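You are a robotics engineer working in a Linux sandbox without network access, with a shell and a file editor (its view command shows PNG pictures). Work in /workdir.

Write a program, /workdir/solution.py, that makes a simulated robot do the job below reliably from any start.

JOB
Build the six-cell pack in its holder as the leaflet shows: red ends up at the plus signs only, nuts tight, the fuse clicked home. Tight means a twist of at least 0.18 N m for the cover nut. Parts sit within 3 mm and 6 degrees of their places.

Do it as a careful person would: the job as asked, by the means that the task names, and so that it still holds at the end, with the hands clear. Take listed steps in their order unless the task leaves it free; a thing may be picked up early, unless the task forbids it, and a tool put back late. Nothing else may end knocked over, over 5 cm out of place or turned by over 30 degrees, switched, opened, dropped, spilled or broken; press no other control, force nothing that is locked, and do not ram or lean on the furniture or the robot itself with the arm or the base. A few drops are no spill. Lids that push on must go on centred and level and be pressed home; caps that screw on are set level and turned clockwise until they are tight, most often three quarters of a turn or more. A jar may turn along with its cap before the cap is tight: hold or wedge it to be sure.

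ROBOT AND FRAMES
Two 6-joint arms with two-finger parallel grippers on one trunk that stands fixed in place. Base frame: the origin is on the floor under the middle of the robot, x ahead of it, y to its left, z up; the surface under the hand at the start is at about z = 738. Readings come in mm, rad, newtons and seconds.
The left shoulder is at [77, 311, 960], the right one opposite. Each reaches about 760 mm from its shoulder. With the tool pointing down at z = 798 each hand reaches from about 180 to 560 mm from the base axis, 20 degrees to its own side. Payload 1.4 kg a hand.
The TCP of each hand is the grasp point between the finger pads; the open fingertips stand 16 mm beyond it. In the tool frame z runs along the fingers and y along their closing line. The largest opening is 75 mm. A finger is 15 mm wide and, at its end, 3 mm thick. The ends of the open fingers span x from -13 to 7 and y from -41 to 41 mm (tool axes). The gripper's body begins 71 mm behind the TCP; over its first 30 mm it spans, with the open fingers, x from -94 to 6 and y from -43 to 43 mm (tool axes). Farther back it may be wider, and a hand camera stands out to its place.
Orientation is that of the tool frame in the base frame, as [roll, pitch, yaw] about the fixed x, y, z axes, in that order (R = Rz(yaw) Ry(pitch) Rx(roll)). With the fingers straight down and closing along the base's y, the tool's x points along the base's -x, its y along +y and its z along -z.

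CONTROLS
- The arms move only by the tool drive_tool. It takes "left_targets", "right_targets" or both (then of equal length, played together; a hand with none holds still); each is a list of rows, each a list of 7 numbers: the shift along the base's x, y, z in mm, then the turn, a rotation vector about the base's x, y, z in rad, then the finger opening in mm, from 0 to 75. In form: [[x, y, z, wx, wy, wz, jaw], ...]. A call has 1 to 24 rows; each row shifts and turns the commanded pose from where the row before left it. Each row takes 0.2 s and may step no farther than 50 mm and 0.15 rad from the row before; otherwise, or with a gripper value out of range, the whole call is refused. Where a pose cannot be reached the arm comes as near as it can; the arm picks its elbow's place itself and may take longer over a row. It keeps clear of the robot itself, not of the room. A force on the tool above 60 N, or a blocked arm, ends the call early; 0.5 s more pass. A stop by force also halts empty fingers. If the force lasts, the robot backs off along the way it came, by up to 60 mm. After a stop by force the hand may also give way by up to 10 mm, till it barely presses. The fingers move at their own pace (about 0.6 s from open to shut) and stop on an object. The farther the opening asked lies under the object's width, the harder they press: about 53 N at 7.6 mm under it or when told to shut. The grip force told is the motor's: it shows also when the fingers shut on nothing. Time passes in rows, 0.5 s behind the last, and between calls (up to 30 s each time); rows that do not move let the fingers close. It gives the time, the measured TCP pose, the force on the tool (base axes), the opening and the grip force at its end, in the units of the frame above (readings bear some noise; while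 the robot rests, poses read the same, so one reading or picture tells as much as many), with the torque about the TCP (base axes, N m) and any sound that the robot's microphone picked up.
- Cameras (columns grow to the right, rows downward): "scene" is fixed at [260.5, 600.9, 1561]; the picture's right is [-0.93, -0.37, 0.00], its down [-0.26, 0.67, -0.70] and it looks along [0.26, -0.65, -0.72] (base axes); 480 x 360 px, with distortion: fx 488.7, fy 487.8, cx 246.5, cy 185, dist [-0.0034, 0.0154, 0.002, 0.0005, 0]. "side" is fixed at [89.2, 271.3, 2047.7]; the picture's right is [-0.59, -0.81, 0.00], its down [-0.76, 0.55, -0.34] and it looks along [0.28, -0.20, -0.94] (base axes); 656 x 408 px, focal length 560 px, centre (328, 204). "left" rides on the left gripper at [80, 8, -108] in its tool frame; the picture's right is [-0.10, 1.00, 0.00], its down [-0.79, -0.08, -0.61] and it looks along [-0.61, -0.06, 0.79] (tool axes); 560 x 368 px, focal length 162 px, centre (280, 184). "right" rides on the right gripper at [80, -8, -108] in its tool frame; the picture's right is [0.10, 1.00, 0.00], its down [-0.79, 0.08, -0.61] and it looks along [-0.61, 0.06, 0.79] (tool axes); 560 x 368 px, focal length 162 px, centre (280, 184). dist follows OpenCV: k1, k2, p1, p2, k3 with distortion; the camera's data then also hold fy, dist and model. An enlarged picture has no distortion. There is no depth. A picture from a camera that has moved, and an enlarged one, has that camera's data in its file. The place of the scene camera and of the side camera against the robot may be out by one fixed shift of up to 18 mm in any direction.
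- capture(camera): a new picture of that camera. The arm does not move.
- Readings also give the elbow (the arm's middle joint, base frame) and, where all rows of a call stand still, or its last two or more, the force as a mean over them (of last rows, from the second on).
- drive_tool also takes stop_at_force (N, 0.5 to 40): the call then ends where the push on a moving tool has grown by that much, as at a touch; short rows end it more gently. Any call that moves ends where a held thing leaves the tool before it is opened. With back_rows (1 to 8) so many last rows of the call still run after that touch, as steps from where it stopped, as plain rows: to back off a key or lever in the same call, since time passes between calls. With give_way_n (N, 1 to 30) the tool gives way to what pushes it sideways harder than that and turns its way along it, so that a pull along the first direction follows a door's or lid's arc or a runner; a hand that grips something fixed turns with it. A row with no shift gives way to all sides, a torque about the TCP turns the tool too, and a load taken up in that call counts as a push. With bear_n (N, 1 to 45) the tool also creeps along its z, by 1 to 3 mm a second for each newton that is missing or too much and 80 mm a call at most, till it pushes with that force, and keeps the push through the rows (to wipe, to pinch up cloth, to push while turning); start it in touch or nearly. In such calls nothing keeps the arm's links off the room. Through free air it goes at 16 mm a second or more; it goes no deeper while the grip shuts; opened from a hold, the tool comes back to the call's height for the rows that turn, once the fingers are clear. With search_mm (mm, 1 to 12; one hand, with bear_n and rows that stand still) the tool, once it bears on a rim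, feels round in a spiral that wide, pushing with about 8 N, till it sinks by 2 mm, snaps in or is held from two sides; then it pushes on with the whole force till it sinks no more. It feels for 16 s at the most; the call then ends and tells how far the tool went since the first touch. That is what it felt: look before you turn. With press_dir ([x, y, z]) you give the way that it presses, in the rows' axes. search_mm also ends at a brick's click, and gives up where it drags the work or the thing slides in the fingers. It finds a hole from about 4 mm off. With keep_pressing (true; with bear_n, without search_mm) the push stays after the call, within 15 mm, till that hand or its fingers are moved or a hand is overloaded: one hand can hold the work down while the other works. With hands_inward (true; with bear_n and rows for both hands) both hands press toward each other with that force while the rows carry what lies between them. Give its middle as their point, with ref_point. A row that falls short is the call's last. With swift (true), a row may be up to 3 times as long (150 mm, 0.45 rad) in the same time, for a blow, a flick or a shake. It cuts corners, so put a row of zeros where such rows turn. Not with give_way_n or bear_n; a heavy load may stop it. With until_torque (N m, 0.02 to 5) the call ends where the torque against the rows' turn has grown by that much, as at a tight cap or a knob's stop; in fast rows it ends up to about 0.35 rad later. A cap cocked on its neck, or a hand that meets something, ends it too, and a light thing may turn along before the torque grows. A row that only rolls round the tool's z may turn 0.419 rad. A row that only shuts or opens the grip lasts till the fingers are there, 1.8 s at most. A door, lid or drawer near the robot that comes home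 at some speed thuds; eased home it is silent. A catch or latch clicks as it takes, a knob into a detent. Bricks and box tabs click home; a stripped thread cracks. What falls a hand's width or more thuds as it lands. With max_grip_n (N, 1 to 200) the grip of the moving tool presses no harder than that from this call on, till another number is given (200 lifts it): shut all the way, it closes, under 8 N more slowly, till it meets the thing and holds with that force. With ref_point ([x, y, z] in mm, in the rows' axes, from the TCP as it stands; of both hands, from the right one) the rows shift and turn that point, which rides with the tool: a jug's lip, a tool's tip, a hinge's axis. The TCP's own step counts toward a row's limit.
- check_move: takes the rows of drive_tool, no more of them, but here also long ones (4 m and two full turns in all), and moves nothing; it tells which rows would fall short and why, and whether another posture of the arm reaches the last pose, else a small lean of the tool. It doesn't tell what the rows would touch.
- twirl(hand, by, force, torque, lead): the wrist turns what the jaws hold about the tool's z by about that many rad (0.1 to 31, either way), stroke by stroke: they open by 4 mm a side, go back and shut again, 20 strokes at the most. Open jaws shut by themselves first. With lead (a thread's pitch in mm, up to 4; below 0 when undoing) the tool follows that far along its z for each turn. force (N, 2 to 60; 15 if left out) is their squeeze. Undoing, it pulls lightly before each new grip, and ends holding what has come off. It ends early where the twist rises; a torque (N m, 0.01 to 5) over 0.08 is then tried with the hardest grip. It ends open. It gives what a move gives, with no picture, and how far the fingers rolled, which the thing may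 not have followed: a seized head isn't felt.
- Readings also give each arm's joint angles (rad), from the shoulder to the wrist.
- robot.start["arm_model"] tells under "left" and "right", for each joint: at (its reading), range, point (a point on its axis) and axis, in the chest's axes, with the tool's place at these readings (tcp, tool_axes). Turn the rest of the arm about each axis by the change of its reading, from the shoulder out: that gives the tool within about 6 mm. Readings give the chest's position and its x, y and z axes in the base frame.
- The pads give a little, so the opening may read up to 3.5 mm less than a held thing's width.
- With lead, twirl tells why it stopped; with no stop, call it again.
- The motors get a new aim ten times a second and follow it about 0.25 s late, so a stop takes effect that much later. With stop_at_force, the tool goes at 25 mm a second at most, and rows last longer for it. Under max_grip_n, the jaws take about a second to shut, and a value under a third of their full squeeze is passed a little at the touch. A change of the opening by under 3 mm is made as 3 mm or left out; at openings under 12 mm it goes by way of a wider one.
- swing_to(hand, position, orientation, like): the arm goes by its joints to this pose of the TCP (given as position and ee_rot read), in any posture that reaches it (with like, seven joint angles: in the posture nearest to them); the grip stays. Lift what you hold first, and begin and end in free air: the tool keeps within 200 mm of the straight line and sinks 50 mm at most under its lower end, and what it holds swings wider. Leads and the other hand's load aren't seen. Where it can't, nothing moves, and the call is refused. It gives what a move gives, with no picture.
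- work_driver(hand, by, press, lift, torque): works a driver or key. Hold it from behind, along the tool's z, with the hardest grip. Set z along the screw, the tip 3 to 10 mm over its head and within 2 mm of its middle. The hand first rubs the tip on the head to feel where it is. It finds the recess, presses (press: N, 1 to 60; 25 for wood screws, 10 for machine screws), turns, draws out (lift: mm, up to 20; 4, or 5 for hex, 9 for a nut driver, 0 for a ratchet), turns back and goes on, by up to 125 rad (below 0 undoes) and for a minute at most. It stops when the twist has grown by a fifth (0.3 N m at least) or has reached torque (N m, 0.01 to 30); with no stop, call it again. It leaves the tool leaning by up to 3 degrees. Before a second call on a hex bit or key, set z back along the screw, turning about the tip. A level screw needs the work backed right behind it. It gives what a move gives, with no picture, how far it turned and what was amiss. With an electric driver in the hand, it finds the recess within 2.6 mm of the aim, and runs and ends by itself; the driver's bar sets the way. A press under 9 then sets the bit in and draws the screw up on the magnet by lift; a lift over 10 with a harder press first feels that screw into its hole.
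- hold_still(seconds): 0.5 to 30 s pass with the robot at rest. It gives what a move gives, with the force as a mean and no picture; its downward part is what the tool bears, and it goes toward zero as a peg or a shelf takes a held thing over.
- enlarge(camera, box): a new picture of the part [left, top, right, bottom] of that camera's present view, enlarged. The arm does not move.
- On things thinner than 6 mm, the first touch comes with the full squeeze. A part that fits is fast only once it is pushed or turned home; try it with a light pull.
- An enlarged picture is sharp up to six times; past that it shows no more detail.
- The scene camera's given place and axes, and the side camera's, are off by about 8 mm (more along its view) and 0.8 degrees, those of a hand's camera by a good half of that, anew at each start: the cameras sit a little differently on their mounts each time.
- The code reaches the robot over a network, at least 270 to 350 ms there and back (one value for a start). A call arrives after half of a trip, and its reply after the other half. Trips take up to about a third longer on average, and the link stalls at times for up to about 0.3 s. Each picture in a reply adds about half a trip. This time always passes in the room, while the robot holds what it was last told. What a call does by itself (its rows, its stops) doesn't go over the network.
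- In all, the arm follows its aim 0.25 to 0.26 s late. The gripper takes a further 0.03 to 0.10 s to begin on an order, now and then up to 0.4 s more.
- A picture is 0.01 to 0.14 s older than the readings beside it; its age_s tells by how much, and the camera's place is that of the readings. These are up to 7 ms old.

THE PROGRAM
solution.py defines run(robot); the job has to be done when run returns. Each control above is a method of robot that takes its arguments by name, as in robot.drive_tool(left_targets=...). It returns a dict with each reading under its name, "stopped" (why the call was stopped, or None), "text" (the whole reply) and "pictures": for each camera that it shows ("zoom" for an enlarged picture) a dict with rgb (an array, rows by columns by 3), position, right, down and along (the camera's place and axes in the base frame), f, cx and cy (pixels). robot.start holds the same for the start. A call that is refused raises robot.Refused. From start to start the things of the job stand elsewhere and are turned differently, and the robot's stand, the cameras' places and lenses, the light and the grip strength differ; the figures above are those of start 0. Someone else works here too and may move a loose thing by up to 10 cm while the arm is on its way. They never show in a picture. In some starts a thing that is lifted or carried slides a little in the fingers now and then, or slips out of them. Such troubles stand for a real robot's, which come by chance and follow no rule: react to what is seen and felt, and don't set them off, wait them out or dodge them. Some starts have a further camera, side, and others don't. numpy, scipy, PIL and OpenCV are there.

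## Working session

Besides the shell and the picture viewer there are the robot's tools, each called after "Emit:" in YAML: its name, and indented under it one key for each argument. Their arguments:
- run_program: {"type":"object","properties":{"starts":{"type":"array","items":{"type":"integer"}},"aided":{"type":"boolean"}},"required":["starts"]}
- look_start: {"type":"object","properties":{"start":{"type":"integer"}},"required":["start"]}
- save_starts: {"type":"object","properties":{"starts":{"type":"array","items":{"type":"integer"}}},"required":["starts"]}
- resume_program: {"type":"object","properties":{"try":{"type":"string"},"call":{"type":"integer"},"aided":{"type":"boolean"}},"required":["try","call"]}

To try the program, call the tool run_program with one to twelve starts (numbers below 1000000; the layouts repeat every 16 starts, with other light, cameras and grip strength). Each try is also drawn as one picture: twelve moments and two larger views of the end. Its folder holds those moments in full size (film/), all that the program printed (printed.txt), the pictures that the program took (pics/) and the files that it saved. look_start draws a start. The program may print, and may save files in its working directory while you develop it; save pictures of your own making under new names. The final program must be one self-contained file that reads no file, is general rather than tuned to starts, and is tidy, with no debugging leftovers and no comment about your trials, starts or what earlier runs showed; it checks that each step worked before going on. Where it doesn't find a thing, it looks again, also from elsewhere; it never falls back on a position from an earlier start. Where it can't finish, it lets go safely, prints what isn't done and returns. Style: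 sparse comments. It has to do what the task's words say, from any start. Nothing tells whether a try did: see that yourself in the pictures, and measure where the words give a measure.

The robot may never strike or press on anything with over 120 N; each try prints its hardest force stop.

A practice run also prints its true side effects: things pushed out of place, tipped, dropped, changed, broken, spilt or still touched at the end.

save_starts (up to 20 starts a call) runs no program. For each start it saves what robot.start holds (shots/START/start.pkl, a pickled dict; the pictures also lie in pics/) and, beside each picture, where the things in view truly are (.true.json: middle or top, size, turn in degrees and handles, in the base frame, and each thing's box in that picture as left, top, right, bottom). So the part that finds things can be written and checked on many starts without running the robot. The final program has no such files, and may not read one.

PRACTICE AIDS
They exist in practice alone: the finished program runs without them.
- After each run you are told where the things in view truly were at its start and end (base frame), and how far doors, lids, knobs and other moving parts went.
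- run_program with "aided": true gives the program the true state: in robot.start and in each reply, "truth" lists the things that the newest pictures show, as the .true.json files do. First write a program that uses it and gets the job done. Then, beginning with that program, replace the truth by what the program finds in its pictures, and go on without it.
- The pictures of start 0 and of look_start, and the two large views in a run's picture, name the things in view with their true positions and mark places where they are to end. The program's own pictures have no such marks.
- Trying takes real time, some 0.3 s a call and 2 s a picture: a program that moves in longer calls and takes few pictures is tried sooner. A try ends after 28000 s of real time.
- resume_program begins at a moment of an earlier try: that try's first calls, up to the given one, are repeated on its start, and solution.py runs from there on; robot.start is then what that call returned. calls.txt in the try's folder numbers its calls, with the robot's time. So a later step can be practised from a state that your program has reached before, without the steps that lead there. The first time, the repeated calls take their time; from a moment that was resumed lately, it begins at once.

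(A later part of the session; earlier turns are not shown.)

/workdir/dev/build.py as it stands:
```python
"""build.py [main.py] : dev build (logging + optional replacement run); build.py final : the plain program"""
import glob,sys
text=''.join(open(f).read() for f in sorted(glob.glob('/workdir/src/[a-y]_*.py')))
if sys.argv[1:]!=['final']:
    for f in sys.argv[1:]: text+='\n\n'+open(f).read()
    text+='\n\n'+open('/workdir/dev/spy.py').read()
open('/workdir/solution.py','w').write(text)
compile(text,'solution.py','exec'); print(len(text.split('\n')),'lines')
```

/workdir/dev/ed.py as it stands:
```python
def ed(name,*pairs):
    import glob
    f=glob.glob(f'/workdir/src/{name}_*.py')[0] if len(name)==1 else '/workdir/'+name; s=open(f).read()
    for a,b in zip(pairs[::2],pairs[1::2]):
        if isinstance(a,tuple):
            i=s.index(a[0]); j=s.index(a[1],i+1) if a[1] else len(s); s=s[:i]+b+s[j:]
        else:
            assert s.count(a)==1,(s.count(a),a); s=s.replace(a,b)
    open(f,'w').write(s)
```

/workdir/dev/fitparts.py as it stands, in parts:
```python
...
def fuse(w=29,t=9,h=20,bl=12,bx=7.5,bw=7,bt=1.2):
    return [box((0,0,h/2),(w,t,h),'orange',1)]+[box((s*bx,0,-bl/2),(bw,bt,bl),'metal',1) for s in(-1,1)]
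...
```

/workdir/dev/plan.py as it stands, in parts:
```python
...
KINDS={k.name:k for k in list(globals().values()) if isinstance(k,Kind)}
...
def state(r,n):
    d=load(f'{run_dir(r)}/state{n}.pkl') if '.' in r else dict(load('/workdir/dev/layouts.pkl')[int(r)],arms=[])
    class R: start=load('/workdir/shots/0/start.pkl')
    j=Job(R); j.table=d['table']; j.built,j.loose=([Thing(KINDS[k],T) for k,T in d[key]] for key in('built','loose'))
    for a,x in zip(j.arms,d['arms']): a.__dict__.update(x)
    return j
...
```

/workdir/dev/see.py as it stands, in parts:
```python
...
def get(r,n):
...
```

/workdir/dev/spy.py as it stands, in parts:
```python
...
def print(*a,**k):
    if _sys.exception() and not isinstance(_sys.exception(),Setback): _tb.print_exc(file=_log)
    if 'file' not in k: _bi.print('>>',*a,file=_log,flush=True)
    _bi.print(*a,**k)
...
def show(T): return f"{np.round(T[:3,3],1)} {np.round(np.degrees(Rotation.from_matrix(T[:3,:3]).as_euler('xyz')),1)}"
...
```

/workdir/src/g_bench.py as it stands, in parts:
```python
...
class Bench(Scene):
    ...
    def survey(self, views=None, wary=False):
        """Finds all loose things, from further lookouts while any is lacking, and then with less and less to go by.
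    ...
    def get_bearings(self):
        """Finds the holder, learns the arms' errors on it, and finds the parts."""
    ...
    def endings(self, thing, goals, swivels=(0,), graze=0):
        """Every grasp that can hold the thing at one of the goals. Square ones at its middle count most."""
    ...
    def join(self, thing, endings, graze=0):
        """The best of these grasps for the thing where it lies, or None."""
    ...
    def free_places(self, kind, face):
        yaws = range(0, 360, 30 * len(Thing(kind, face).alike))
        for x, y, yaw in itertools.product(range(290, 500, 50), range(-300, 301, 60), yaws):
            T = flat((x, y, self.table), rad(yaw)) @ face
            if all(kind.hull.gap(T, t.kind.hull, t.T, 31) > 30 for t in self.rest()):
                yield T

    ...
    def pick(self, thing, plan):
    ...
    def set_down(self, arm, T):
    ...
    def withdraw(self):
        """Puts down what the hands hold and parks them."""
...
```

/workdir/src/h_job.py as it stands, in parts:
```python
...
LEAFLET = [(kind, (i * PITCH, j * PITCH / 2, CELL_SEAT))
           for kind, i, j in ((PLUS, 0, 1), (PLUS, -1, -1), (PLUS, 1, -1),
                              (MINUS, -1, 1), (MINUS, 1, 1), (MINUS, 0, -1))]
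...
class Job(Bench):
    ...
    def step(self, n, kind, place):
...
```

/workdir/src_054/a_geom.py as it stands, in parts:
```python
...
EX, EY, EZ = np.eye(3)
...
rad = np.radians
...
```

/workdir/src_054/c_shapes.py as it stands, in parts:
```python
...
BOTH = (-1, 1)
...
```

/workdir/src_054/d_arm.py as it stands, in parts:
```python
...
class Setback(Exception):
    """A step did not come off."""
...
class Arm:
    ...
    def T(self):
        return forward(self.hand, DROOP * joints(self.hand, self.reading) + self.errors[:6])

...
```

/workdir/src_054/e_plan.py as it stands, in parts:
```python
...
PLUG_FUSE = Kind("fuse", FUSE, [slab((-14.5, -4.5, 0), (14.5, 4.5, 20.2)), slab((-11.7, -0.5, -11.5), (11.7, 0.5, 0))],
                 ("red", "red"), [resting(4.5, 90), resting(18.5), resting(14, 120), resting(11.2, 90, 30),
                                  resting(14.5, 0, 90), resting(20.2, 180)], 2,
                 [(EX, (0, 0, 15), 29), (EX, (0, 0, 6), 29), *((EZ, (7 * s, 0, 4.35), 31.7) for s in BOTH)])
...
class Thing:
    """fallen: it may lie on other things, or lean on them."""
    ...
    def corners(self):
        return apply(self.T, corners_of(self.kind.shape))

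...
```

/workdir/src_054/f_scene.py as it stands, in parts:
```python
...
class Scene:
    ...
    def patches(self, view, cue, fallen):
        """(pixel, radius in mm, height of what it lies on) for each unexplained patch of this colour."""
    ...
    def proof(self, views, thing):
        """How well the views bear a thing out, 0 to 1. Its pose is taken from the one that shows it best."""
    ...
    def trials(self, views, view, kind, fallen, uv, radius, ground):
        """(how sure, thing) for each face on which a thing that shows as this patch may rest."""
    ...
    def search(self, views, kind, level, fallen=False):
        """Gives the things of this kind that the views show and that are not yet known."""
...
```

```bash
cd /workdir; awk '/^STEP 1/{p=1} p' runs/056_start1005/log.txt | grep -E "^PICK|^>>|sight<pick|sight_held|pick<fetch|trim<pick|set_down|      fuse \[|NOTE" | sed 's/ M\[[^]]*\]//; s/  */ /g; s/\[ /[/g; s/ moved.*//; s/<fetch//; s/<pick//' | awk '/^ @/{k=$1; if(k==last) {sub(/.*FUSE/,"  //"); printf "%s",$0; next}; last=k} {printf "\n%s",$0}' | cut -c1-150 | head -100
```

```text
PICK fuse left ease 0.90 w29 sw0 x2 from [447.6 82.9 753.4] y-39 t22 to [294.6 -63.7 751.4] y-60 t5
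 @105 sight FUSE s0.56 n128 [447.4 85.3 740.2] [69.2 -18.6 49.9]  // s0.67 n152 [447.8 85. 740.2] [72.8 -18.2 49.5]
#106 l pick n3 [441.4 75.4 780. ] y-40 t22 miss[-1.4 -0.8 -1. ] F[-5 4 0] w33.8/0 
#107 l trim n1 [441.4 75.4 780. ] y-40 t22 miss[0.1 0.3 -0.8] F[-1 0 0] w33.8/0 
 @108 sight FUSE s0.77 n176 [447.9 86.9 741.4] [72.9 -18.4 49.7]  // s0.77 n176 [447.9 86.9 741.4] [72.9 -18.4 49.7]
#109 l pick n4 [447. 84.1 756.3] y-40 t22 miss[1.1 -4. 4.8] F[-4 3 3] w33.7/0 
#110 l trim n1 [447. 84.1 756.3] y-40 t22 miss[1.3 -3.3 3.5] F[-2 0 4] w33.7/0 
#111 l trim n1 [447. 84.1 756.3] y-40 t22 miss[0.8 -0.8 1.7] F[-7 3 5] w33.7/0 
#112 l trim n1 [447. 84.1 756.3] y-40 t22 miss[1. -0.9 2. ] F[-3 0 4] w33.7/0 
#113 l pick n1 [447. 84.1 753.3] y-40 t22 miss[1. -0.9 4.7] F[-4 0 5] w33.7/0 
#114 l pick grip 0 F[-4 -1 2] w8.1/59
>> fuse: the fingers missed the fuse
 fuse [445.4 96.8 736.8] [89.5 14.3 49.4]
PICK fuse left ease 0.61 w31.7 sw-12 x-7 from [443.7 88.2 747.2] y-130 t-16 to [383.6 -8.7 745.5] y-150 t-30
 @140 sight FUSE s0.40 n58 [441.9 94.4 737.2] [88. 14.1 45.2]  // s0.39 n54 [441.2 95.6 736.6] [88.8 15.7 42.5]
>> fuse: the fuse is not as it was seen
 fuse [450.3 82.8 738.2] [-5.9 3.2 132.7]
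PICK fuse right ease 0.86 w29 sw0 x0 from [443.1 77.7 757.9] y43 t46 to [506.9 79.5 859. ] y5 t40
 @163 sight FUSE s0.58 n120 [447.1 95. 739.5] [0.2 -0.1 132.6]  // s0.45 n85 [447.9 83.5 736.3] [-6.2 1.5 138.6]
#164 r pick n4 [441.3 91.8 788.7] y43 t40 miss[1.9 -2.1 2.3] F[-5 -6 1] w35.0/0 
#165 r trim n1 [441.3 91.8 788.7] y43 t40 miss[-0.2 0.3 -1.3] F[-1 0 0] w35.0/0 
 @166 sight FUSE s0.59 n117 [446.5 96.4 739.5] [-0.1 0.9 132.3]  // s0.59 n117 [446.5 96.4 739.5] [-0.1 0.9 132.3]
#167 r pick n4 [441.4 92.1 760. ] y42 t40 miss[-0.7 1.6 -0.1] F[-1 -2 1] w35.0/0 
#168 r trim n1 [441.4 92.1 760. ] y42 t40 miss[-0.7 0.7 -0.5] F[-2 -1 2] w35.0/0 
#169 r pick n1 [441.4 92.1 757. ] y42 t40 miss[-0.6 0.5 0.7] F[-2 -1 0] w35.0/0 
#170 r pick grip 0 F[-1 0 1] w31.1/59
>> fuse: the fingers missed the fuse
 fuse [443.8 95.2 743.5] [88.2 89.1 40.3]
PICK fuse left ease 0.01 w31.7 sw-24 x-7 from [442.9 88.6 757.5] y42 t26 to [383.5 118.7 761.5] y-30 t25
 @223 sight FUSE s0.71 n163 [442.3 96.7 744.3] [64.1 88.3 15.8]  // s0.78 n179 [442.4 96.9 744.7] [62.3 88.2 11.7]
#224 l pick n3 [440. 92.2 788.1] y15 t27 miss[0.9 7.4 -3.8] F[4 -3 -1] w50.0/0 
#225 l trim n1 [440. 92.2 788.1] y15 t27 miss[-2. 0.7 -4.8] F[6 -3 -3] w50.0/0 
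#226 l trim n1 [440. 92.2 788.1] y15 t27 miss[-1.6 1. -2. ] F[0 0 0] w50.0/0 
#227 l trim n1 [440. 92.2 788.1] y15 t27 miss[-0. -0.6 0.7] F[0 0 -1] w50.0/0 
 @228 sight FUSE s0.77 n180 [442.9 95.9 745.3] [69. 88.1 18.3]  // s0.77 n180 [442.9 95.9 745.3] [69. 88.1 18.3]
#229 l pick n4 [440.4 91.1 759.3] y15 t27 miss[2.7 -3.1 7.2] F[-2 0 2] w50.0/0 
#230 l trim n1 [440.4 91.1 759.3] y15 t27 miss[1.7 -1.9 3.1] F[-1 -1 3] w50.0/0 
#231 l trim n1 [440.4 91.1 759.3] y15 t27 miss[0.6 -1.3 3.3] F[-3 1 3] w49.9/0 
#232 l trim n1 [440.4 91.1 759.3] y15 t27 miss[0.9 -1.3 3.1] F[-4 0 6] w49.8/0 
#233 l pick n1 [440.4 91.1 756.3] y15 t27 miss[0.9 -1.2 5.8] F[-5 1 8] w49.8/0 
#234 l pick grip 0 F[-1 0 6] w19.8/60
#235 l pick n5 [440.4 91.1 796.3] y15 t27 miss[-3.7 4.5 -11. ] F[0 -1 -1] w19.7/59 
 @236 sight_held FUSE s0.39 n55 [440.8 105.9 769.1] [155.3 87.8 81.7]  // s0.60 n55 [445.3 109.9 774. ] [-111. 77.3 173.7]
>> fuse: the fuse is not in the fingers as it was taken
 @239 sight_held<set_down FUSE s0.29 n34 [394.7 126.4 796. ] [165.2 88. 45.4]  // s0.41 n67 [391.3 128.8 790.7] [100.7 89. 6.3]
#240 l set_down<withdraw n6 [382.7 117.4 772.3] y-30 t25 miss[-1.9 2.9 -4.1] F[2 -1 1] w19.6/59 
#241 l trim<set_down n1 [382.7 117.4 772.3] y-30 t25 miss[-1.7 2.4 -3.9] F[0 0 -1] w19.6/59 
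#242 l trim<set_down n1 [382.7 117.4 772.3] y-30 t25 miss[0.1 0.3 -1. ] F[3 -1 -3] w19.6/60 
#243 l set_down<withdraw n3 [382.7 117.4 762.3] y-30 t25 miss[2.7 -1.1 4.4] F[0 1 0] w19.6/59 
#244 l let_go<set_down grip 32 F[1 0 0] w31.6/0
#245 l let_go<set_down n4 [382.7 117.4 807.3] y-30 t25 miss[0.1 -0.8 -0.2] F[4 -3 -2] w31.6/0 
 fuse [389.7 129.3 740. ] [134.9 89.2 63.5]
PICK fuse left ease 0.01 w31.7 sw24 x-7 from [395.1 126.3 754.4] y-161 t19 to [338.6 48.8 755.1] y-120 t-40
 @268 sight FUSE s0.91 n214 [382.1 123.2 744.8] [130.5 88.8 58.7]  // s0.41 n93 [384.3 124.5 732.3] [64.7 89. -8.5]
#269 l pick n3 [386.7 121.4 788.3] y-138 t19 miss[1.5 -1.2 4.6] F[1 1 1] w63.6/0 
#270 l trim n1 [386.7 121.4 788.3] y-138 t19 miss[-0.9 -0.1 -0.3] F[-5 3 1] w63.6/0 
 @271 sight FUSE s0.94 n223 [381.4 122. 744.7] [137.4 88.5 65. ]  // s0.92 n213 [381.6 122.1 745. ] [143.2 88.5 70.3]
#272 l pick n4 [385.8 120.4 759.2] y-138 t19 miss[-0.1 -0.4 -0.2] F[-4 2 1] w63.6/0 
#273 l pick n1 [385.8 120.4 756.2] y-138 t19 miss[-0.1 -0.3 -0.3] F[-1 1 1] w63.6/0 
#274 l pick grip 0 F[-2 0 1] w8.2/60
>> fuse: the fingers missed the fuse
 fuse [406.2 146.6 738.4] [176.5 89.3 54.4]
PICK fuse left ease 0.01 w31.7 sw0 x-7 from [398.6 146. 751.4] y-32 t35 to [283.2 -56.9 760.5] y-60 t35
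 @327 sight FUSE s0.84 n174 [402. 141.7 746. ] [-112.3 88.6 124.4]  // s0.37 n74 [402.7 143.7 739.3] [160.6 89. 42.6]
#328 l pick n3 [394.6 140.8 788.9] y-33 t34 miss[1.5 -0.3 -0.1] F[-3 1 2] w38.0/0 
#329 l trim n1 [394.6 140.8 788.9] y-33 t34 miss[0.3 -0.5 -0.4] F[0 0 0] w38.0/0 
 @330 sight FUSE s0.95 n174 [403.4 139.2 744.6] [-85.5 87.3 150.1]  // s0.95 n174 [403.4 139.2 744.6] [-85.5 87.3 150.1]
#331 l pick n4 [396.4 138.8 758. ] y-34 t32 miss[-2.8 0.2 -1. ] F[-4 0 1] w38.0/0 
#332 l trim n1 [396.4 138.8 758. ] y-34 t32 miss[1.3 -1.3 0.4] F[-1 0 0] w38.0/0 
#333 l trim n1 [396.4 138.8 758. ] y-34 t32 miss[0.9 -0.2 -0.1] F[-1 -1 1] w38.0/0 
#334 l pick n1 [396.4 138.8 755. ] y-34 t32 miss[1. -0.5 0.5] F[-1 1 2] w38.0/0 
#335 l pick grip 0 F[-1 1 1] w31.1/59
#336 l pick n5 [396.4 138.8 795. ] y-34 t32 miss[-1.4 0.7 -3.2] F[1 -1 -2] w31.1/59 
 @337 sight_held FUSE s0.81 n135 [403.5 140.9 780.5] [-73.1 88.2 163.2]  // s0.86 n136 [402.4 141.3 780.9] [-117.8 87.8 123.6]
 @339 sight_held<set_down FUSE s0.82 n134 [291.8 -60.8 798.9] [111.5 88.8 -38.3]  // s0.90 n148 [292.4 -61.6 798.3] [-89.2 85.1 122.3]
#340 l set_down n6 [282.5 -56.2 767. ] y-62 t39 miss[0.3 -1.2 -0.5] F[0 1 1] w31.1/59 
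#341 l set_down n3 [282.5 -56.2 757. ] y-62 t39 miss[0.7 -2. 1.4] F[0 1 3] w31.0/59 
#342 l let_go<set_down grip 43 F[0 -1 1] w43.0/0
#343 l let_go<set_down n4 [282.5 -56.2 802. ] y-62 t39 miss[-0.1 0.9 -3.6] F[0 -1 -2] w43.0/0 
PICK fuse right ease 0.01 w31.7 sw0 x3 from [289.3 -67.5 750.2] y120 t35 to [291.6 4.1 750.8] y-30 t-25
 @348 sight FUSE s0.79 n180 [290.1 -55.8 747.8] [157.3 89.5 7.6]  // s0.86 n188 [290.2 -56. 747.9] [128.9 89.8 -18.7]
#349 r pick n3 [289.7 -63.5 790.7] y122 t35 miss[0.5 -0.9 -0.3] F[1 -1 2] w52.0/0 
 @350 sight FUSE s0.88 n199 [288.8 -55.2 746.8] [-84.2 88. 128.1]  // s0.88 n199 [288.8 -55.2 746.8] [-84.2 88. 128.1]
#351 r pick n6 [288.4 -62.8 749.4] y122 t37 miss[-0. -1. -0.9] F[-3 0 1] w52.0/0 
#352 r trim n1 [288.4 -62.8 749.4] y122 t37 miss[-1.6 -0.6 -0.8] F[0 -1 -1] w52.0/0 
#353 r trim n1 [288.4 -62.8 749.4] y122 t37 miss[-0.6 -0.2 -0.7] F[0 0 0] w52.0/0 
#354 r pick n1 [288.4 -62.8 746.4] y122 t37 miss[-0.7 -0.1 1.9] F[0 0 2] w52.0/0 
#355 r pick grip 0 F[0 0 2] w31.1/59
#356 r pick n5 [288.4 -62.8 786.4] y122 t37 miss[-1.4 -0.6 -1.8] F[1 1 -1] w31.1/59 
 @357 sight_held FUSE s0.88 n120 [286.8 -53.5 781.5] [-76.1 88.3 134.3]  // s0.85 n123 [286.5 -52.5 781.1] [-39.4 88.5 173.4]
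 @360 sight_held<set_down FUSE s0.82 n127 [291.8 0.4 793.9] [90.7 29.1 150.3]  // s0.88 n119 [291.3 0.6 795.8] [90.1 11.7 149.8]
#361 r set_down n6 [291.7 3.8 759.9] y-29 t-23 miss[1. 1. 1.7] F[1 1 2] w31.1/58 
#362 r trim<set_down n1 [291.7 3.8 759.9] y-29 t-23 miss[0.1 -0.4 -0.9] F[0 0 0] w31.1/59 
#363 r set_down n3 [291.7 3.8 749.9] y-29 t-23 miss[-0.2 -0.5 0.8] F[1 -1 3] w31.1/59 
#364 r let_go<set_down grip 43 F[0 -1 2] w43.1/0
#365 r let_go<set_down n4 [291.7 3.8 794.9] y-29 t-23 miss[-1.9 -2.2 -4.6] F[2 1 -2] w43.1/0 
PICK fuse right ease 1.55 w31.7 sw0 x-7 from [294.9 2.2 755.7] y-30 t10 to [298. -185.2 745.9] y-60 t-20
 @367 sight FUSE s0.54 n96 [293.7 -1.6 741.8] [90.4 32.3 151.8]  // s0.56 n104 [290.9 -1.1 744. ] [88.3 28.1 149. ]
#368 r pick n4 [296. 0.6 783.8] y-30 t8 miss[-1.1 0.1 -0.6] F[-1 1 0] w52.1/0 
```

```bash
cd /workdir/dev; cat > faces.py <<'E'
"""faces.py RUN.START state kind n... : how sure each face of a thing is in close views"""
from plan import *
r=sys.argv[1]; j=state(r,int(sys.argv[2])); kind=KINDS[sys.argv[3]]
for n in sys.argv[4:]:
    vs=[get(r,int(k)) for k in n.split(',')]
    j.loose=[t for t in j.loose if t.kind is not kind]; t0=time.time()
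    for v in vs:
      for p in j.patches(v,kind.cues[1],True)[:2]:
        print(n,np.round(p[1:]),*[f"{s:.2f}:{t.T[2,:3].round(1)}z{t.corners[:,2].min()-j.table:.0f}".replace('. ','').replace('  ',' ') for s,t in j.trials(vs,v,kind,True,*p)],f'{time.time()-t0:.1f}s')
E
python faces.py 056.1005 1 fuse 105 108 140 163 166 223 268 327 367; ls ../runs/056_start1005/v/*.png | sed 's/.*\///; s/.png//' | awk '$1>114 && $1<330' | tr '\n' ' '; python see.py 056.1005 3 0.8 108 140 163 223 236 268
```

```text
105 [ 14. 739.] 0.62:[0.2 1 0]z2 0.16:[-0.1 -0 1]z6 0.36:[ 0 0.9 -0.4]z9 0.29:[-0.5 0.9 0]z10 0.11:[-1 0.1 -0.1]z-2 0.11:[-0 -0.1 -1]z0 1.2s
105 [ 14. 733.] 0.65:[0.2 1 0]z2 0.36:[-0-0 1.]z-4 0.36:[-0 0.9 -0.4]z-5 0.32:[-0.4 0.9 0]z5 -0.05:[-1 -0 -0.1]z-9 0.02:[ 0-0-1.]z-8 2.2s
108 [ 13. 733.] 0.52:[-0 1 0.]z-2 0.29:[-0 0.9 -0.5]z-8 0.37:[-0.5 0.9 -0]z2 0.10:[-1 0.1 -0]z-8 0.19:[ 0-0-1.]z-5 1.2s
108 [ 13. 742.] 0.63:[ 0.2 1 -0]z2 0.22:[ 0 0.9 -0.4]z5 0.41:[-0.4 0.9 -0.1]z3 0.19:[-1 0 0.]z8 0.19:[-0-0-1.]z6 2.4s
140 [  9. 733.] 0.32:[-0.3 0.9 0.2]z-5 0.64:[-0.1 -0.1 1]z-7 0.24:[-0.3 0.9 0.1]z-5 0.52:[-1 0 -0.1]z-13 0.50:[-0.1 0.1 -1]z4 1.0s
163 [ 14. 739.] 0.54:[ 0 1-0.]z3 0.37:[-0 0.1 1]z8 0.11:[ 0 0.8 -0.6]z-4 0.49:[-0.6 0.8 0]z2 0.86:[-1-0-0.]z-0 0.35:[ 0 -0.1 -1]z15 1.0s
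163 [ 14. 733.] 0.55:[-0.3 1 0.1]z2 0.39:[001.]z1 0.24:[-0 0.9 -0.5]z-1 0.50:[-0.4 0.9 0]z0 0.86:[-1-0-0.]z-0 0.23:[ 0 0.1 -1]z4 2.1s
166 [ 14. 740.] 0.64:[-0 1-0.]z10 0.31:[0 0.1 1]z11 0.29:[ 0 0.9 -0.5]z8 0.46:[-0.4 0.9 0.1]z5 0.61:[-1 0-0.]z1 0.41:[ 0 0.1 -1]z9 1.3s
166 [ 14. 733.] 0.33:[0 1 0.1]z14 0.44:[-0 0.1 1]z3 0.16:[-0 0.9 -0.5]z6 0.49:[-0.5 0.9 0.1]z6 0.79:[-1-0-0.]z1 0.30:[ 0 0.1 -1]z-1 2.5s
223 [ 13. 736.] 0.40:[-0.1 1 0.1]z11 0.33:[0 0.1 1]z3 0.27:[ 0 0.9 -0.4]z6 0.42:[-0.4 0.9 -0.1]z-2 0.68:[-1-0 0.]z-4 0.23:[ 0 0-1.]z7 1.1s
223 [ 13. 733.] 0.48:[010.]z3 0.39:[-0 0 1.]z-1 0.28:[ 0.1 0.8 -0.5]z-2 0.43:[-0.5 0.9 -0.1]z-4 0.65:[-1-0 0.]z-4 0.16:[-0.1 0 -1]z-5 2.0s
268 [ 13. 733.] 0.36:[-0 1 0.3]z1 0.28:[ 0-0 1.]z-5 0.82:[-1 0-0.]z-3 0.7s
327 [ 14. 733.] 0.46:[ 0 1-0.]z-6 0.40:[-0 0.1 1]z3 0.34:[ 0 0.8 -0.6]z6 0.38:[-0.6 0.8 0.1]z-9 0.78:[-1-0 0.]z-1 0.18:[-0-0-1.]z5 1.0s
327 [  3. 733.] 0.46:[ 0 1 -0.1]z-1 0.38:[-0 0.1 1]z3 0.31:[ 0 0.9 -0.3]z4 0.38:[-0.5 0.9 -0]z-1 0.56:[-1-0-0.]z-2 0.38:[ 0.1 -0.1 -1]z-10 2.0s
367 [ 12. 733.] 0.75:[ 0 1-0.]z-1 0.22:[ 0.1 -0.1 1]z12 0.68:[ 0 1 -0.1]z-2 0.36:[-0.5 0.9 -0.1]z-14 0.13:[-1-0 0.]z-13 0.20:[-0 0.1 -1]z2 0.8s
367 [  1. 733.] 0.8s
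0120 0121 0130 0136 0140 0144 0145 0154 0160 0163 0166 0176 0177 0186 0192 0200 0206 0214 0220 0223 0228 0236 0239 0248 0249 0258 0264 0268 0271 0280 0281 0290 0296 0304 0310 0318 0324 0327 
```

View /workdir/out/a.png

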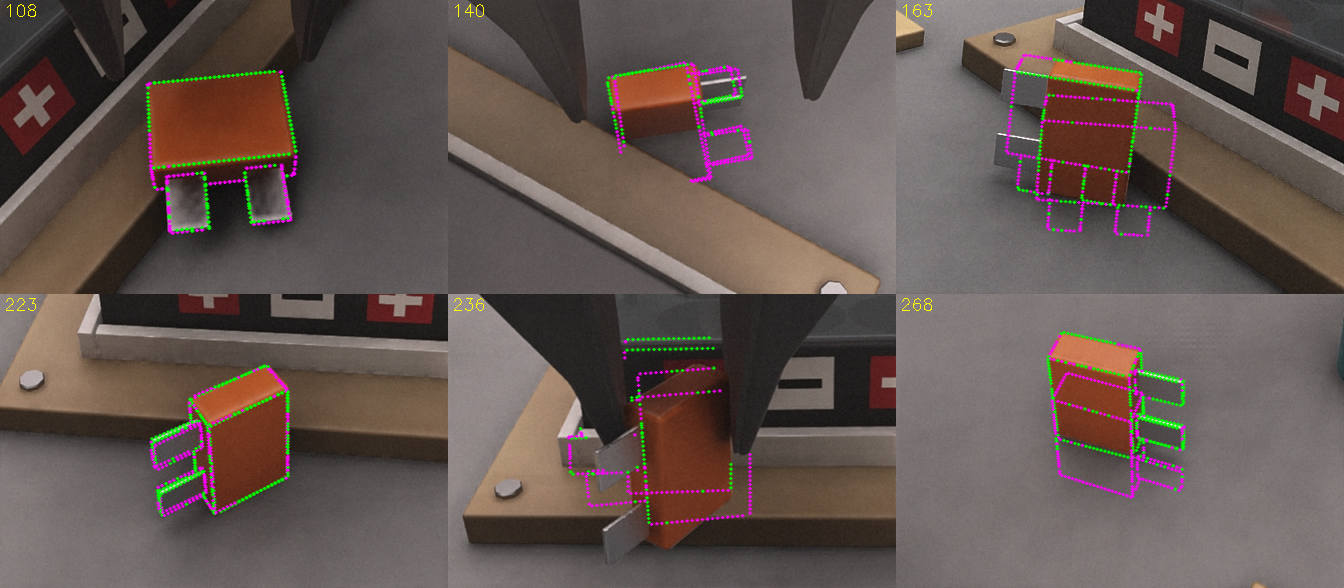

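```bash
cd /workdir/dev; python - <<'E'
from ed import ed
ed('g',('''        if not fit.good:
            self.loose.remove(thing)''','        if self.tell_apart'),'''        thing.T = fit.T
        if fit.score < 0.7 or not fit.good:
            self.loose.remove(thing)
            level = max(0.6, fit.good * (self.proof([view], Thing(kind, fit.T)) + 0.15))
            rivals = (rival for fallen in (False, True) for rival in self.search([view], kind, level, fallen))
            self.glimpsed = list(itertools.islice(rivals, 1))
            if self.glimpsed or not fit.good:
                raise Setback(f"the {kind.name} is not as it was seen")
            self.loose.append(thing)
''',
'''        kind, best, swivels = thing.kind, None, (0,) if len(thing.alike) > 1 else rad((0, -12, 12, -24, 24))
        takings = self.endings(thing, thing.alike, swivels, graze)
''','''        kind, best = thing.kind, None
        square = len(thing.alike) > 1 or kind is PLUG_FUSE and abs(thing.T[2, 1]) < 0.5
        takings = self.endings(thing, thing.alike, (0,) if square else rad((0, -12, 12, -24, 24)), graze)
''')
ed('e','''                 [(EX, (0, 0, 15), 29), (EX, (0, 0, 6), 29), *((EZ, (7 * s, 0, 4.35), 31.7) for s in BOTH)])''',
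'''                 [(EX, (0, 0, 15), 29), (EX, (0, 0, 6), 29), *((EZ, (7 * s, 0, 4.35), 31.7) for s in BOTH),
                  (EY, (0, 0, 13), 9)])''')
E
cd ..; cat > exp/e30.py <<'E'
MOST=700
def run(robot):
    j=Job(robot); j.get_bearings(); j.step(2,*LEAFLET[7])
    rng=np.random.default_rng(int(abs(robot.start['left_contact_force'][0])*1000+abs(robot.start['right_torque'][1])*1e4+j.table*100))
    kind=PLUG_FUSE; fuse=next(t for t in j.loose if t.kind is kind)
    for k in ([4,5],[4,5],[4,5],[5,4])[rng.integers(4)]:
        takings=j.endings(fuse,[fuse.T]); takings+=[p._replace(grasp=kind.turns[1]@p.grasp,goal=p.goal@kind.turns[1]) for p in takings]
        plans=[p for T in j.free_places(kind,kind.faces[k]) if (p:=j.join(Thing(kind,T),takings))]
        if plans:
            p=plans[rng.integers(len(plans))]; p=p._replace(start=p.goal,goal=p.start)
            try: j.pick(fuse,p); j.set_down(p.arm,p.goal); print('SET on face',k,show(p.goal))
            except Setback as e: print('setup',e)
            break
    j.withdraw(); j.loose=[t for t in j.loose if t.kind is not kind]; j.glimpsed=[]; j.survey()
    j.step(3,*LEAFLET[10]); j.withdraw(); print('done')
E
python dev/build.py exp/e30.py
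```

```text
1932 lines
```

Emit:
run_program:
  starts: [240,241,242,244,245,247,248,249]
  aided: true

```text
start 240: the program ran to its end; ended at 347 s after 212 calls; force stops 0; side effects: none; picture: runs/057_start240/film.png
truly, at the start (base frame, mm): round cell middle [355.0, 91.0, 773.0], turned 73.0 degrees; round cell middle [462.0, 180.0, 779.0], turned 180.0 degrees; round cell middle [426.0, 180.0, 779.0], turned 180.0 degrees; round cell middle [534.0, 179.0, 779.0], turned 180.0 degrees; round cell middle [637.0, 9.0, 773.0], turned -22.0 degrees; round cell middle [570.0, 179.0, 779.0], turned 180.0 degrees; contact board middle [298.0, -80.0, 742.0], turned 0.0 degrees; pack cover middle [569.0, -236.0, 772.0], turned 86.0 degrees; cover nut middle [429.0, -84.0, 744.0], turned 43.0 degrees; cover nut middle [461.0, -161.0, 744.0], turned 156.0 degrees; plug-in fuse middle [398.0, -25.0, 743.0], turned -121.0 degrees; cell case middle [530.0, -80.0, 795.0], turned -97.0 degrees; fuse block middle [466.0, 58.0, 747.0], turned -97.0 degrees; cell block middle [480.0, 179.0, 751.0], turned 0.0 degrees
truly, at the end (base frame, mm): round cell middle [355.0, 91.0, 773.0], turned 73.0 degrees; round cell middle [462.0, 180.0, 779.0], turned 180.0 degrees; round cell middle [426.0, 180.0, 779.0], turned 180.0 degrees; round cell middle [534.0, 179.0, 779.0], turned 180.0 degrees; round cell middle [637.0, 9.0, 773.0], turned -22.0 degrees; round cell middle [570.0, 179.0, 779.0], turned 180.0 degrees; contact board middle [298.0, -80.0, 742.0], turned 0.0 degrees; pack cover middle [530.0, -75.0, 811.0], turned 84.0 degrees; cover nut middle [429.0, -84.0, 744.0], turned 43.0 degrees; cover nut middle [461.0, -161.0, 744.0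], turned 156.0 degrees; plug-in fuse middle [530.0, -75.0, 849.0], turned 84.0 degrees; cell block middle [480.0, 179.0, 751.0], turned 0.0 degrees; fuse block middle [466.0, 58.0, 747.0], turned -97.0 degrees
done

start 241: the program ran to its end; ended at 393 s after 243 calls; force stops 0; side effects: none; picture: runs/057_start241/film.png
truly, at the start (base frame, mm): round cell middle [343.0, 159.0, 780.0], turned -117.0 degrees; round cell middle [495.0, 290.0, 786.0], turned -171.0 degrees; round cell middle [385.0, 183.0, 780.0], turned -81.0 degrees; round cell middle [566.0, 301.0, 786.0], turned -171.0 degrees; round cell middle [683.0, 177.0, 780.0], turned 89.0 degrees; round cell middle [602.0, 307.0, 786.0], turned -171.0 degrees; contact board middle [457.0, -188.0, 749.0], turned 116.0 degrees; pack cover middle [660.0, 14.0, 778.0], turned 104.0 degrees; cover nut middle [482.0, -67.0, 751.0], turned -143.0 degrees; cover nut middle [550.0, -72.0, 751.0], turned 95.0 degrees; plug-in fuse middle [354.0, 63.0, 749.0], turned 25.0 degrees; cell case middle [561.0, 51.0, 802.0], turned -85.0 degrees; fuse block middle [470.0, 172.0, 754.0], turned -85.0 degrees; cell block middle [513.0, 293.0, 758.0], turned 9.0 degrees
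truly, at the end (base frame, mm): round cell middle [343.0, 159.0, 780.0], turned -117.0 degrees; round cell middle [495.0, 290.0, 786.0], turned -171.0 degrees; round cell middle [385.0, 183.0, 780.0], turned -81.0 degrees; round cell middle [566.0, 301.0, 786.0], turned -171.0 degrees; round cell middle [683.0, 177.0, 780.0], turned 89.0 degrees; round cell middle [602.0, 307.0, 786.0], turned -171.0 degrees; contact board middle [457.0, -188.0, 749.0], turned 116.0 degrees; pack cover middle [560.0, 56.0, 817.0], turned 95.0 degrees; cover nut middle [482.0, -67.0, 751.0], turned -143.0 degrees; cover nut middle [550.0, -72.0, 751.0], turned 95.0 degrees; plug-in fuse middle [560.0, 56.0, 856.0], turned 95.0 degrees; cell block middle [513.0, 293.0, 758.0], turned 9.0 degrees; fuse block middle [470.0, 172.0, 754.0], turned -85.0 degrees
fuse: the fuse is not as it was seen
done

start 242: the program ran to its end; ended at 282 s after 175 calls; force stops 0; side effects: none; picture: runs/057_start242/film.png
truly, at the start (base frame, mm): round cell middle [328.0, 251.0, 744.0], turned 88.0 degrees; round cell middle [475.0, 244.0, 774.0], turned 169.0 degrees; round cell middle [285.0, 232.0, 768.0], turned -142.0 degrees; round cell middle [546.0, 230.0, 774.0], turned 169.0 degrees; round cell middle [368.0, 343.0, 768.0], turned 79.0 degrees; round cell middle [581.0, 223.0, 774.0], turned 169.0 degrees; contact board middle [383.0, -232.0, 737.0], turned 105.0 degrees; pack cover middle [623.0, -262.0, 767.0], turned -98.0 degrees; cover nut middle [318.0, 36.0, 739.0], turned 7.0 degrees; cover nut middle [467.0, -119.0, 739.0], turned -180.0 degrees; plug-in fuse middle [259.0, 89.0, 738.0], turned 13.0 degrees; cell case middle [506.0, 21.0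, 790.0], turned -96.0 degrees; fuse block middle [440.0, 158.0, 742.0], turned -96.0 degrees; cell block middle [493.0, 241.0, 746.0], turned -11.0 degrees
truly, at the end (base frame, mm): round cell middle [328.0, 251.0, 744.0], turned 88.0 degrees; round cell middle [475.0, 244.0, 774.0], turned 169.0 degrees; round cell middle [285.0, 232.0, 768.0], turned -142.0 degrees; round cell middle [546.0, 230.0, 774.0], turned 169.0 degrees; round cell middle [368.0, 343.0, 768.0], turned 79.0 degrees; round cell middle [581.0, 223.0, 774.0], turned 169.0 degrees; contact board middle [383.0, -232.0, 737.0], turned 105.0 degrees; pack cover middle [507.0, 24.0, 806.0], turned -96.0 degrees; cover nut middle [318.0, 36.0, 739.0], turned 7.0 degrees; cover nut middle [467.0, -119.0, 739.0], turned -180.0 degrees; plug-in fuse middle [507.0, 24.0, 844.0], turned 84.0 degrees; cell block middle [493.0, 241.0, 746.0], turned -11.0 degrees; fuse block middle [440.0, 158.0, 742.0], turned -96.0 degrees
done

start 244: the program ran to its end; ended at 429 s after 255 calls; force stops 0; side effects: none; picture: runs/057_start244/film.png
truly, at the start (base frame, mm): round cell middle [354.0, 223.0, 772.0], turned -7.0 degrees; round cell middle [468.0, 292.0, 778.0], turned -175.0 degrees; round cell middle [319.0, 303.0, 747.0], turned 91.0 degrees; round cell middle [540.0, 299.0, 778.0], turned -175.0 degrees; round cell middle [517.0, 359.0, 772.0], turned 93.0 degrees; round cell middle [576.0, 302.0, 778.0], turned -175.0 degrees; contact board middle [346.0, -27.0, 741.0], turned 73.0 degrees; pack cover middle [630.0, 134.0, 770.0], turned 37.0 degrees; cover nut middle [480.0, -53.0, 743.0], turned -138.0 degrees; cover nut middle [520.0, -144.0, 743.0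], turned 17.0 degrees; plug-in fuse middle [330.0, 88.0, 741.0], turned 51.0 degrees; fuse block middle [415.0, 196.0, 746.0], turned -85.0 degrees; cell block middle [486.0, 293.0, 750.0], turned 5.0 degrees; cell case middle [507.0, 75.0, 794.0], turned -85.0 degrees
truly, at the end (base frame, mm): round cell middle [354.0, 223.0, 772.0], turned -7.0 degrees; round cell middle [468.0, 292.0, 778.0], turned -175.0 degrees; round cell middle [319.0, 303.0, 747.0], turned 91.0 degrees; round cell middle [540.0, 299.0, 778.0], turned -175.0 degrees; round cell middle [517.0, 359.0, 772.0], turned 93.0 degrees; round cell middle [576.0, 302.0, 778.0], turned -175.0 degrees; contact board middle [346.0, -27.0, 741.0], turned 73.0 degrees; pack cover middle [508.0, 80.0, 809.0], turned 96.0 degrees; cover nut middle [480.0, -53.0, 743.0], turned -138.0 degrees; cover nut middle [520.0, -144.0, 743.0], turned 17.0 degrees; plug-in fuse middle [507.0, 80.0, 848.0], turned 96.0 degrees; cell block middle [486.0, 293.0, 750.0], turned 5.0 degrees; fuse block middle [415.0, 196.0, 746.0], turned -85.0 degrees; cell case middle [507.0, 75.0, 794.0], turned -85.0 degrees
cover: the cover is not as it was seen
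cover: the cover is not as it was seen
solution.py:1928: UserWarning: Gimbal lock detected. Setting third angle to zero since it is not possible to uniquely determine all angles.
  try: _run0(_Robot(robot))
SET on face 4 [ 440.  -300.   757.3] [-0. 90.  0.]
done

start 245: the program ran to its end; ended at 343 s after 203 calls; force stops 0; side effects: none; picture: runs/057_start245/film.png
truly, at the start (base frame, mm): 
truly, at the end (base frame, mm): 
done

start 247: the program ran to its end; ended at 290 s after 171 calls; force stops 0; side effects: none; picture: runs/057_start247/film.png
truly, at the start (base frame, mm): round cell middle [509.0, 186.0, 769.0], turned -63.0 degrees; round cell middle [489.0, 94.0, 775.0], turned 180.0 degrees; round cell middle [427.0, 164.0, 769.0], turned -46.0 degrees; round cell middle [561.0, 93.0, 775.0], turned 180.0 degrees; round cell middle [610.0, 171.0, 769.0], turned 109.0 degrees; round cell middle [597.0, 93.0, 775.0], turned 180.0 degrees; contact board middle [334.0, -79.0, 738.0], turned -65.0 degrees; pack cover middle [388.0, -240.0, 767.0], turned 118.0 degrees; cover nut middle [513.0, -254.0, 740.0], turned 25.0 degrees; cover nut middle [503.0, -392.0, 740.0], turned -83.0 degrees; plug-in fuse middle [297.0, 16.0, 738.0], turned 74.0 degrees; fuse block middle [426.0, 4.0, 743.0], turned -90.0 degrees; cell case middle [505.0, -126.0, 791.0], turned -90.0 degrees; cell block middle [507.0, 93.0, 747.0], turned 0.0 degrees
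truly, at the end (base frame, mm): round cell middle [509.0, 186.0, 769.0], turned -63.0 degrees; round cell middle [489.0, 94.0, 775.0], turned 180.0 degrees; round cell middle [427.0, 164.0, 769.0], turned -46.0 degrees; round cell middle [561.0, 93.0, 775.0], turned 180.0 degrees; round cell middle [610.0, 171.0, 769.0], turned 109.0 degrees; round cell middle [597.0, 93.0, 775.0], turned 180.0 degrees; contact board middle [334.0, -79.0, 738.0], turned -65.0 degrees; pack cover middle [506.0, -121.0, 806.0], turned 89.0 degrees; cover nut middle [513.0, -254.0, 740.0], turned 25.0 degrees; cover nut middle [503.0, -392.0, 740.0], turned -83.0 degrees; plug-in fuse middle [506.0, -121.0, 845.0], turned 89.0 degrees; video antenna middle [460.0, 698.0, 777.0], turned -90.0 degrees; cell case middle [505.0, -126.0, 791.0], turned -90.0 degrees; cell block middle [507.0, 93.0, 747.0], turned 0.0 degrees
done

start 248: the program ran to its end; ended at 316 s after 198 calls; force stops 0; side effects: none; picture: runs/057_start248/film.png
truly, at the start (base frame, mm): round cell middle [438.0, 266.0, 777.0], turned -130.0 degrees; round cell middle [561.0, 208.0, 783.0], turned -179.0 degrees; round cell middle [543.0, 297.0, 777.0], turned 48.0 degrees; round cell middle [633.0, 209.0, 783.0], turned -179.0 degrees; round cell middle [443.0, 108.0, 777.0], turned 21.0 degrees; round cell middle [669.0, 210.0, 783.0], turned -179.0 degrees; contact board middle [421.0, -33.0, 746.0], turned 87.0 degrees; pack cover middle [469.0, -314.0, 776.0], turned -115.0 degrees; cover nut middle [628.0, -126.0, 748.0], turned 27.0 degrees; cover nut middle [526.0, -184.0, 748.0], turned 72.0 degrees; plug-in fuse middle [485.0, -30.0, 747.0], turned 28.0 degrees
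truly, at the end (base frame, mm): round cell middle [438.0, 266.0, 777.0], turned -130.0 degrees; round cell middle [561.0, 208.0, 783.0], turned -179.0 degrees; round cell middle [543.0, 297.0, 777.0], turned 48.0 degrees; round cell middle [633.0, 209.0, 783.0], turned -179.0 degrees; round cell middle [443.0, 108.0, 777.0], turned 21.0 degrees; round cell middle [669.0, 210.0, 783.0], turned -179.0 degrees; contact board middle [421.0, -33.0, 746.0], turned 87.0 degrees; pack cover middle [590.0, -19.0, 815.0], turned -89.0 degrees; cover nut middle [628.0, -126.0, 748.0], turned 27.0 degrees; cover nut middle [526.0, -184.0, 748.0], turned 72.0 degrees; plug-in fuse middle [590.0, -19.0, 853.0], turned 91.0 degrees; cell block middle [579.0, 208.0, 755.0], turned 1.0 degrees; fuse block middle [507.0, 105.0, 751.0], turned -89.0 degrees
done

start 249: the program ran to its end; ended at 346 s after 204 calls; force stops 0; side effects: none; picture: runs/057_start249/film.png
truly, at the start (base frame, mm): round cell middle [470.0, 75.0, 773.0], turned 178.0 degrees; round cell middle [541.0, 72.0, 773.0], turned 178.0 degrees; round cell middle [409.0, 112.0, 767.0], turned 104.0 degrees; round cell middle [613.0, 70.0, 773.0], turned 178.0 degrees; round cell middle [550.0, 138.0, 767.0], turned -98.0 degrees; round cell middle [649.0, 68.0, 773.0], turned 178.0 degrees; contact board middle [358.0, -176.0, 736.0], turned 173.0 degrees; pack cover middle [663.0, -62.0, 765.0], turned 131.0 degrees; cover nut middle [584.0, -272.0, 738.0], turned -161.0 degrees; cover nut middle [547.0, -358.0, 738.0], turned 167.0 degrees; plug-in fuse middle [344.0, -59.0, 736.0], turned -110.0 degrees; cell case middle [548.0, -140.0, 789.0], turned -95.0 degrees;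 fuse block middle [480.0, -4.0, 741.0], turned -95.0 degrees; cell block middle [559.0, 72.0, 745.0], turned -2.0 degrees; video antenna middle [568.0, 685.0, 775.0], turned -95.0 degrees
truly, at the end (base frame, mm): round cell middle [470.0, 75.0, 773.0], turned 178.0 degrees; round cell middle [541.0, 72.0, 773.0], turned 178.0 degrees; round cell middle [409.0, 112.0, 767.0], turned 104.0 degrees; round cell middle [613.0, 70.0, 773.0], turned 178.0 degrees; round cell middle [550.0, 138.0, 767.0], turned -98.0 degrees; round cell middle [649.0, 68.0, 773.0], turned 178.0 degrees; contact board middle [358.0, -176.0, 736.0], turned 173.0 degrees; pack cover middle [549.0, -135.0, 804.0], turned 85.0 degrees; cover nut middle [584.0, -272.0, 738.0], turned -161.0 degrees; cover nut middle [547.0, -358.0, 738.0], turned 167.0 degrees; plug-in fuse middle [549.0, -134.0, 843.0], turned 85.0 degrees; cell case middle [549.0, -140.0, 789.0], turned -95.0 degrees
done
```

```bash
cd /workdir && ls && cat dev/f.sh && wc -l src/*.py && diff -r src src_054 | head -200
```

```text
dev
exp
out
pics
runs
shots
solution.py
src
src_030
src_031
src_033
src_034
src_036
src_038
src_039
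src_051
src_052
src_054
start0
f () 
{ 
    python dev/lg.py $1 $2 $3 -v | grep -v "^ @" | sed 's/ hold.*//; s/ M\[[^]]*\]//' | tr '\n' ' ' | sed 's/#/\n#/g' | cut -c1-175;
    echo
}
  131 src/a_geom.py
  330 src/b_vision.py
   67 src/c_shapes.py
  226 src/d_arm.py
  218 src/e_plan.py
  167 src/f_scene.py
  334 src/g_bench.py
  339 src/h_job.py
 1812 total
diff -r src/e_plan.py src_054/e_plan.py
99,100c99
<                  [(EX, (0, 0, 15), 29), (EX, (0, 0, 6), 29), *((EZ, (7 * s, 0, 4.35), 31.7) for s in BOTH),
<                   (EY, (0, 0, 13), 9)])
---
>                  [(EX, (0, 0, 15), 29), (EX, (0, 0, 6), 29), *((EZ, (7 * s, 0, 4.35), 31.7) for s in BOTH)])
diff -r src/g_bench.py src_054/g_bench.py
26c26
<         self.tried, self.glimpsed = [], []
---
>         self.tried = []
61,65c61,62
<     def survey(self, views=None, wary=False):
<         """Finds all loose things, from further lookouts while any is lacking, and then with less and less to go by.
< 
<         What a close look has just shown is taken as it is. wary: any face of a thing is reckoned with from the first.
<         """
---
>     def survey(self, views=None):
>         """Finds all loose things, from further lookouts while any is lacking, and then with less and less to go by."""
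67,69c64,65
<         self.loose = [thing for thing in self.loose if self.proof(seen[0], thing) > 0.6] + self.glimpsed
<         self.glimpsed = []
<         self.take_stock(seen[0], 0.62, wary)
---
>         self.loose = [thing for thing in self.loose if self.proof(seen[0], thing) > 0.6]
>         self.take_stock(seen[0], 0.62)
73c69
<                 self.take_stock(seen[0], 0.62, wary)
---
>                 self.take_stock(seen[0], 0.62)
175,177c171,172
<         kind, best = thing.kind, None
<         square = len(thing.alike) > 1 or kind is PLUG_FUSE and abs(thing.T[2, 1]) < 0.5
<         takings = self.endings(thing, thing.alike, (0,) if square else rad((0, -12, 12, -24, 24)), graze)
---
>         kind, best, swivels = thing.kind, None, (0,) if len(thing.alike) > 1 else rad((0, -12, 12, -24, 24))
>         takings = self.endings(thing, thing.alike, swivels, graze)
218,219c213
<         thing.T = fit.T
<         if fit.score < 0.7 or not fit.good:
---
>         if not fit.good:
221,226c215,217
<             level = max(0.6, fit.good * (self.proof([view], Thing(kind, fit.T)) + 0.15))
<             rivals = (rival for fallen in (False, True) for rival in self.search([view], kind, level, fallen))
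<             self.glimpsed = list(itertools.islice(rivals, 1))
<             if self.glimpsed or not fit.good:
<                 raise Setback(f"the {kind.name} is not as it was seen")
<             self.loose.append(thing)
---
>             self.loose += itertools.islice(self.search([view], kind, 0.55), 1)
>             raise Setback(f"the {kind.name} is not as it was seen")
>         thing.T = fit.T
diff -r src/h_job.py src_054/h_job.py
297c297
<     def recover(self, n, kind, place, wary):
---
>     def recover(self, n, kind, place):
305c305
<         self.survey(wary=wary)
---
>         self.survey()
316c316
<                     self.recover(n, kind, place, wary=attempt % 2 == 0)
---
>                     self.recover(n, kind, place)
```

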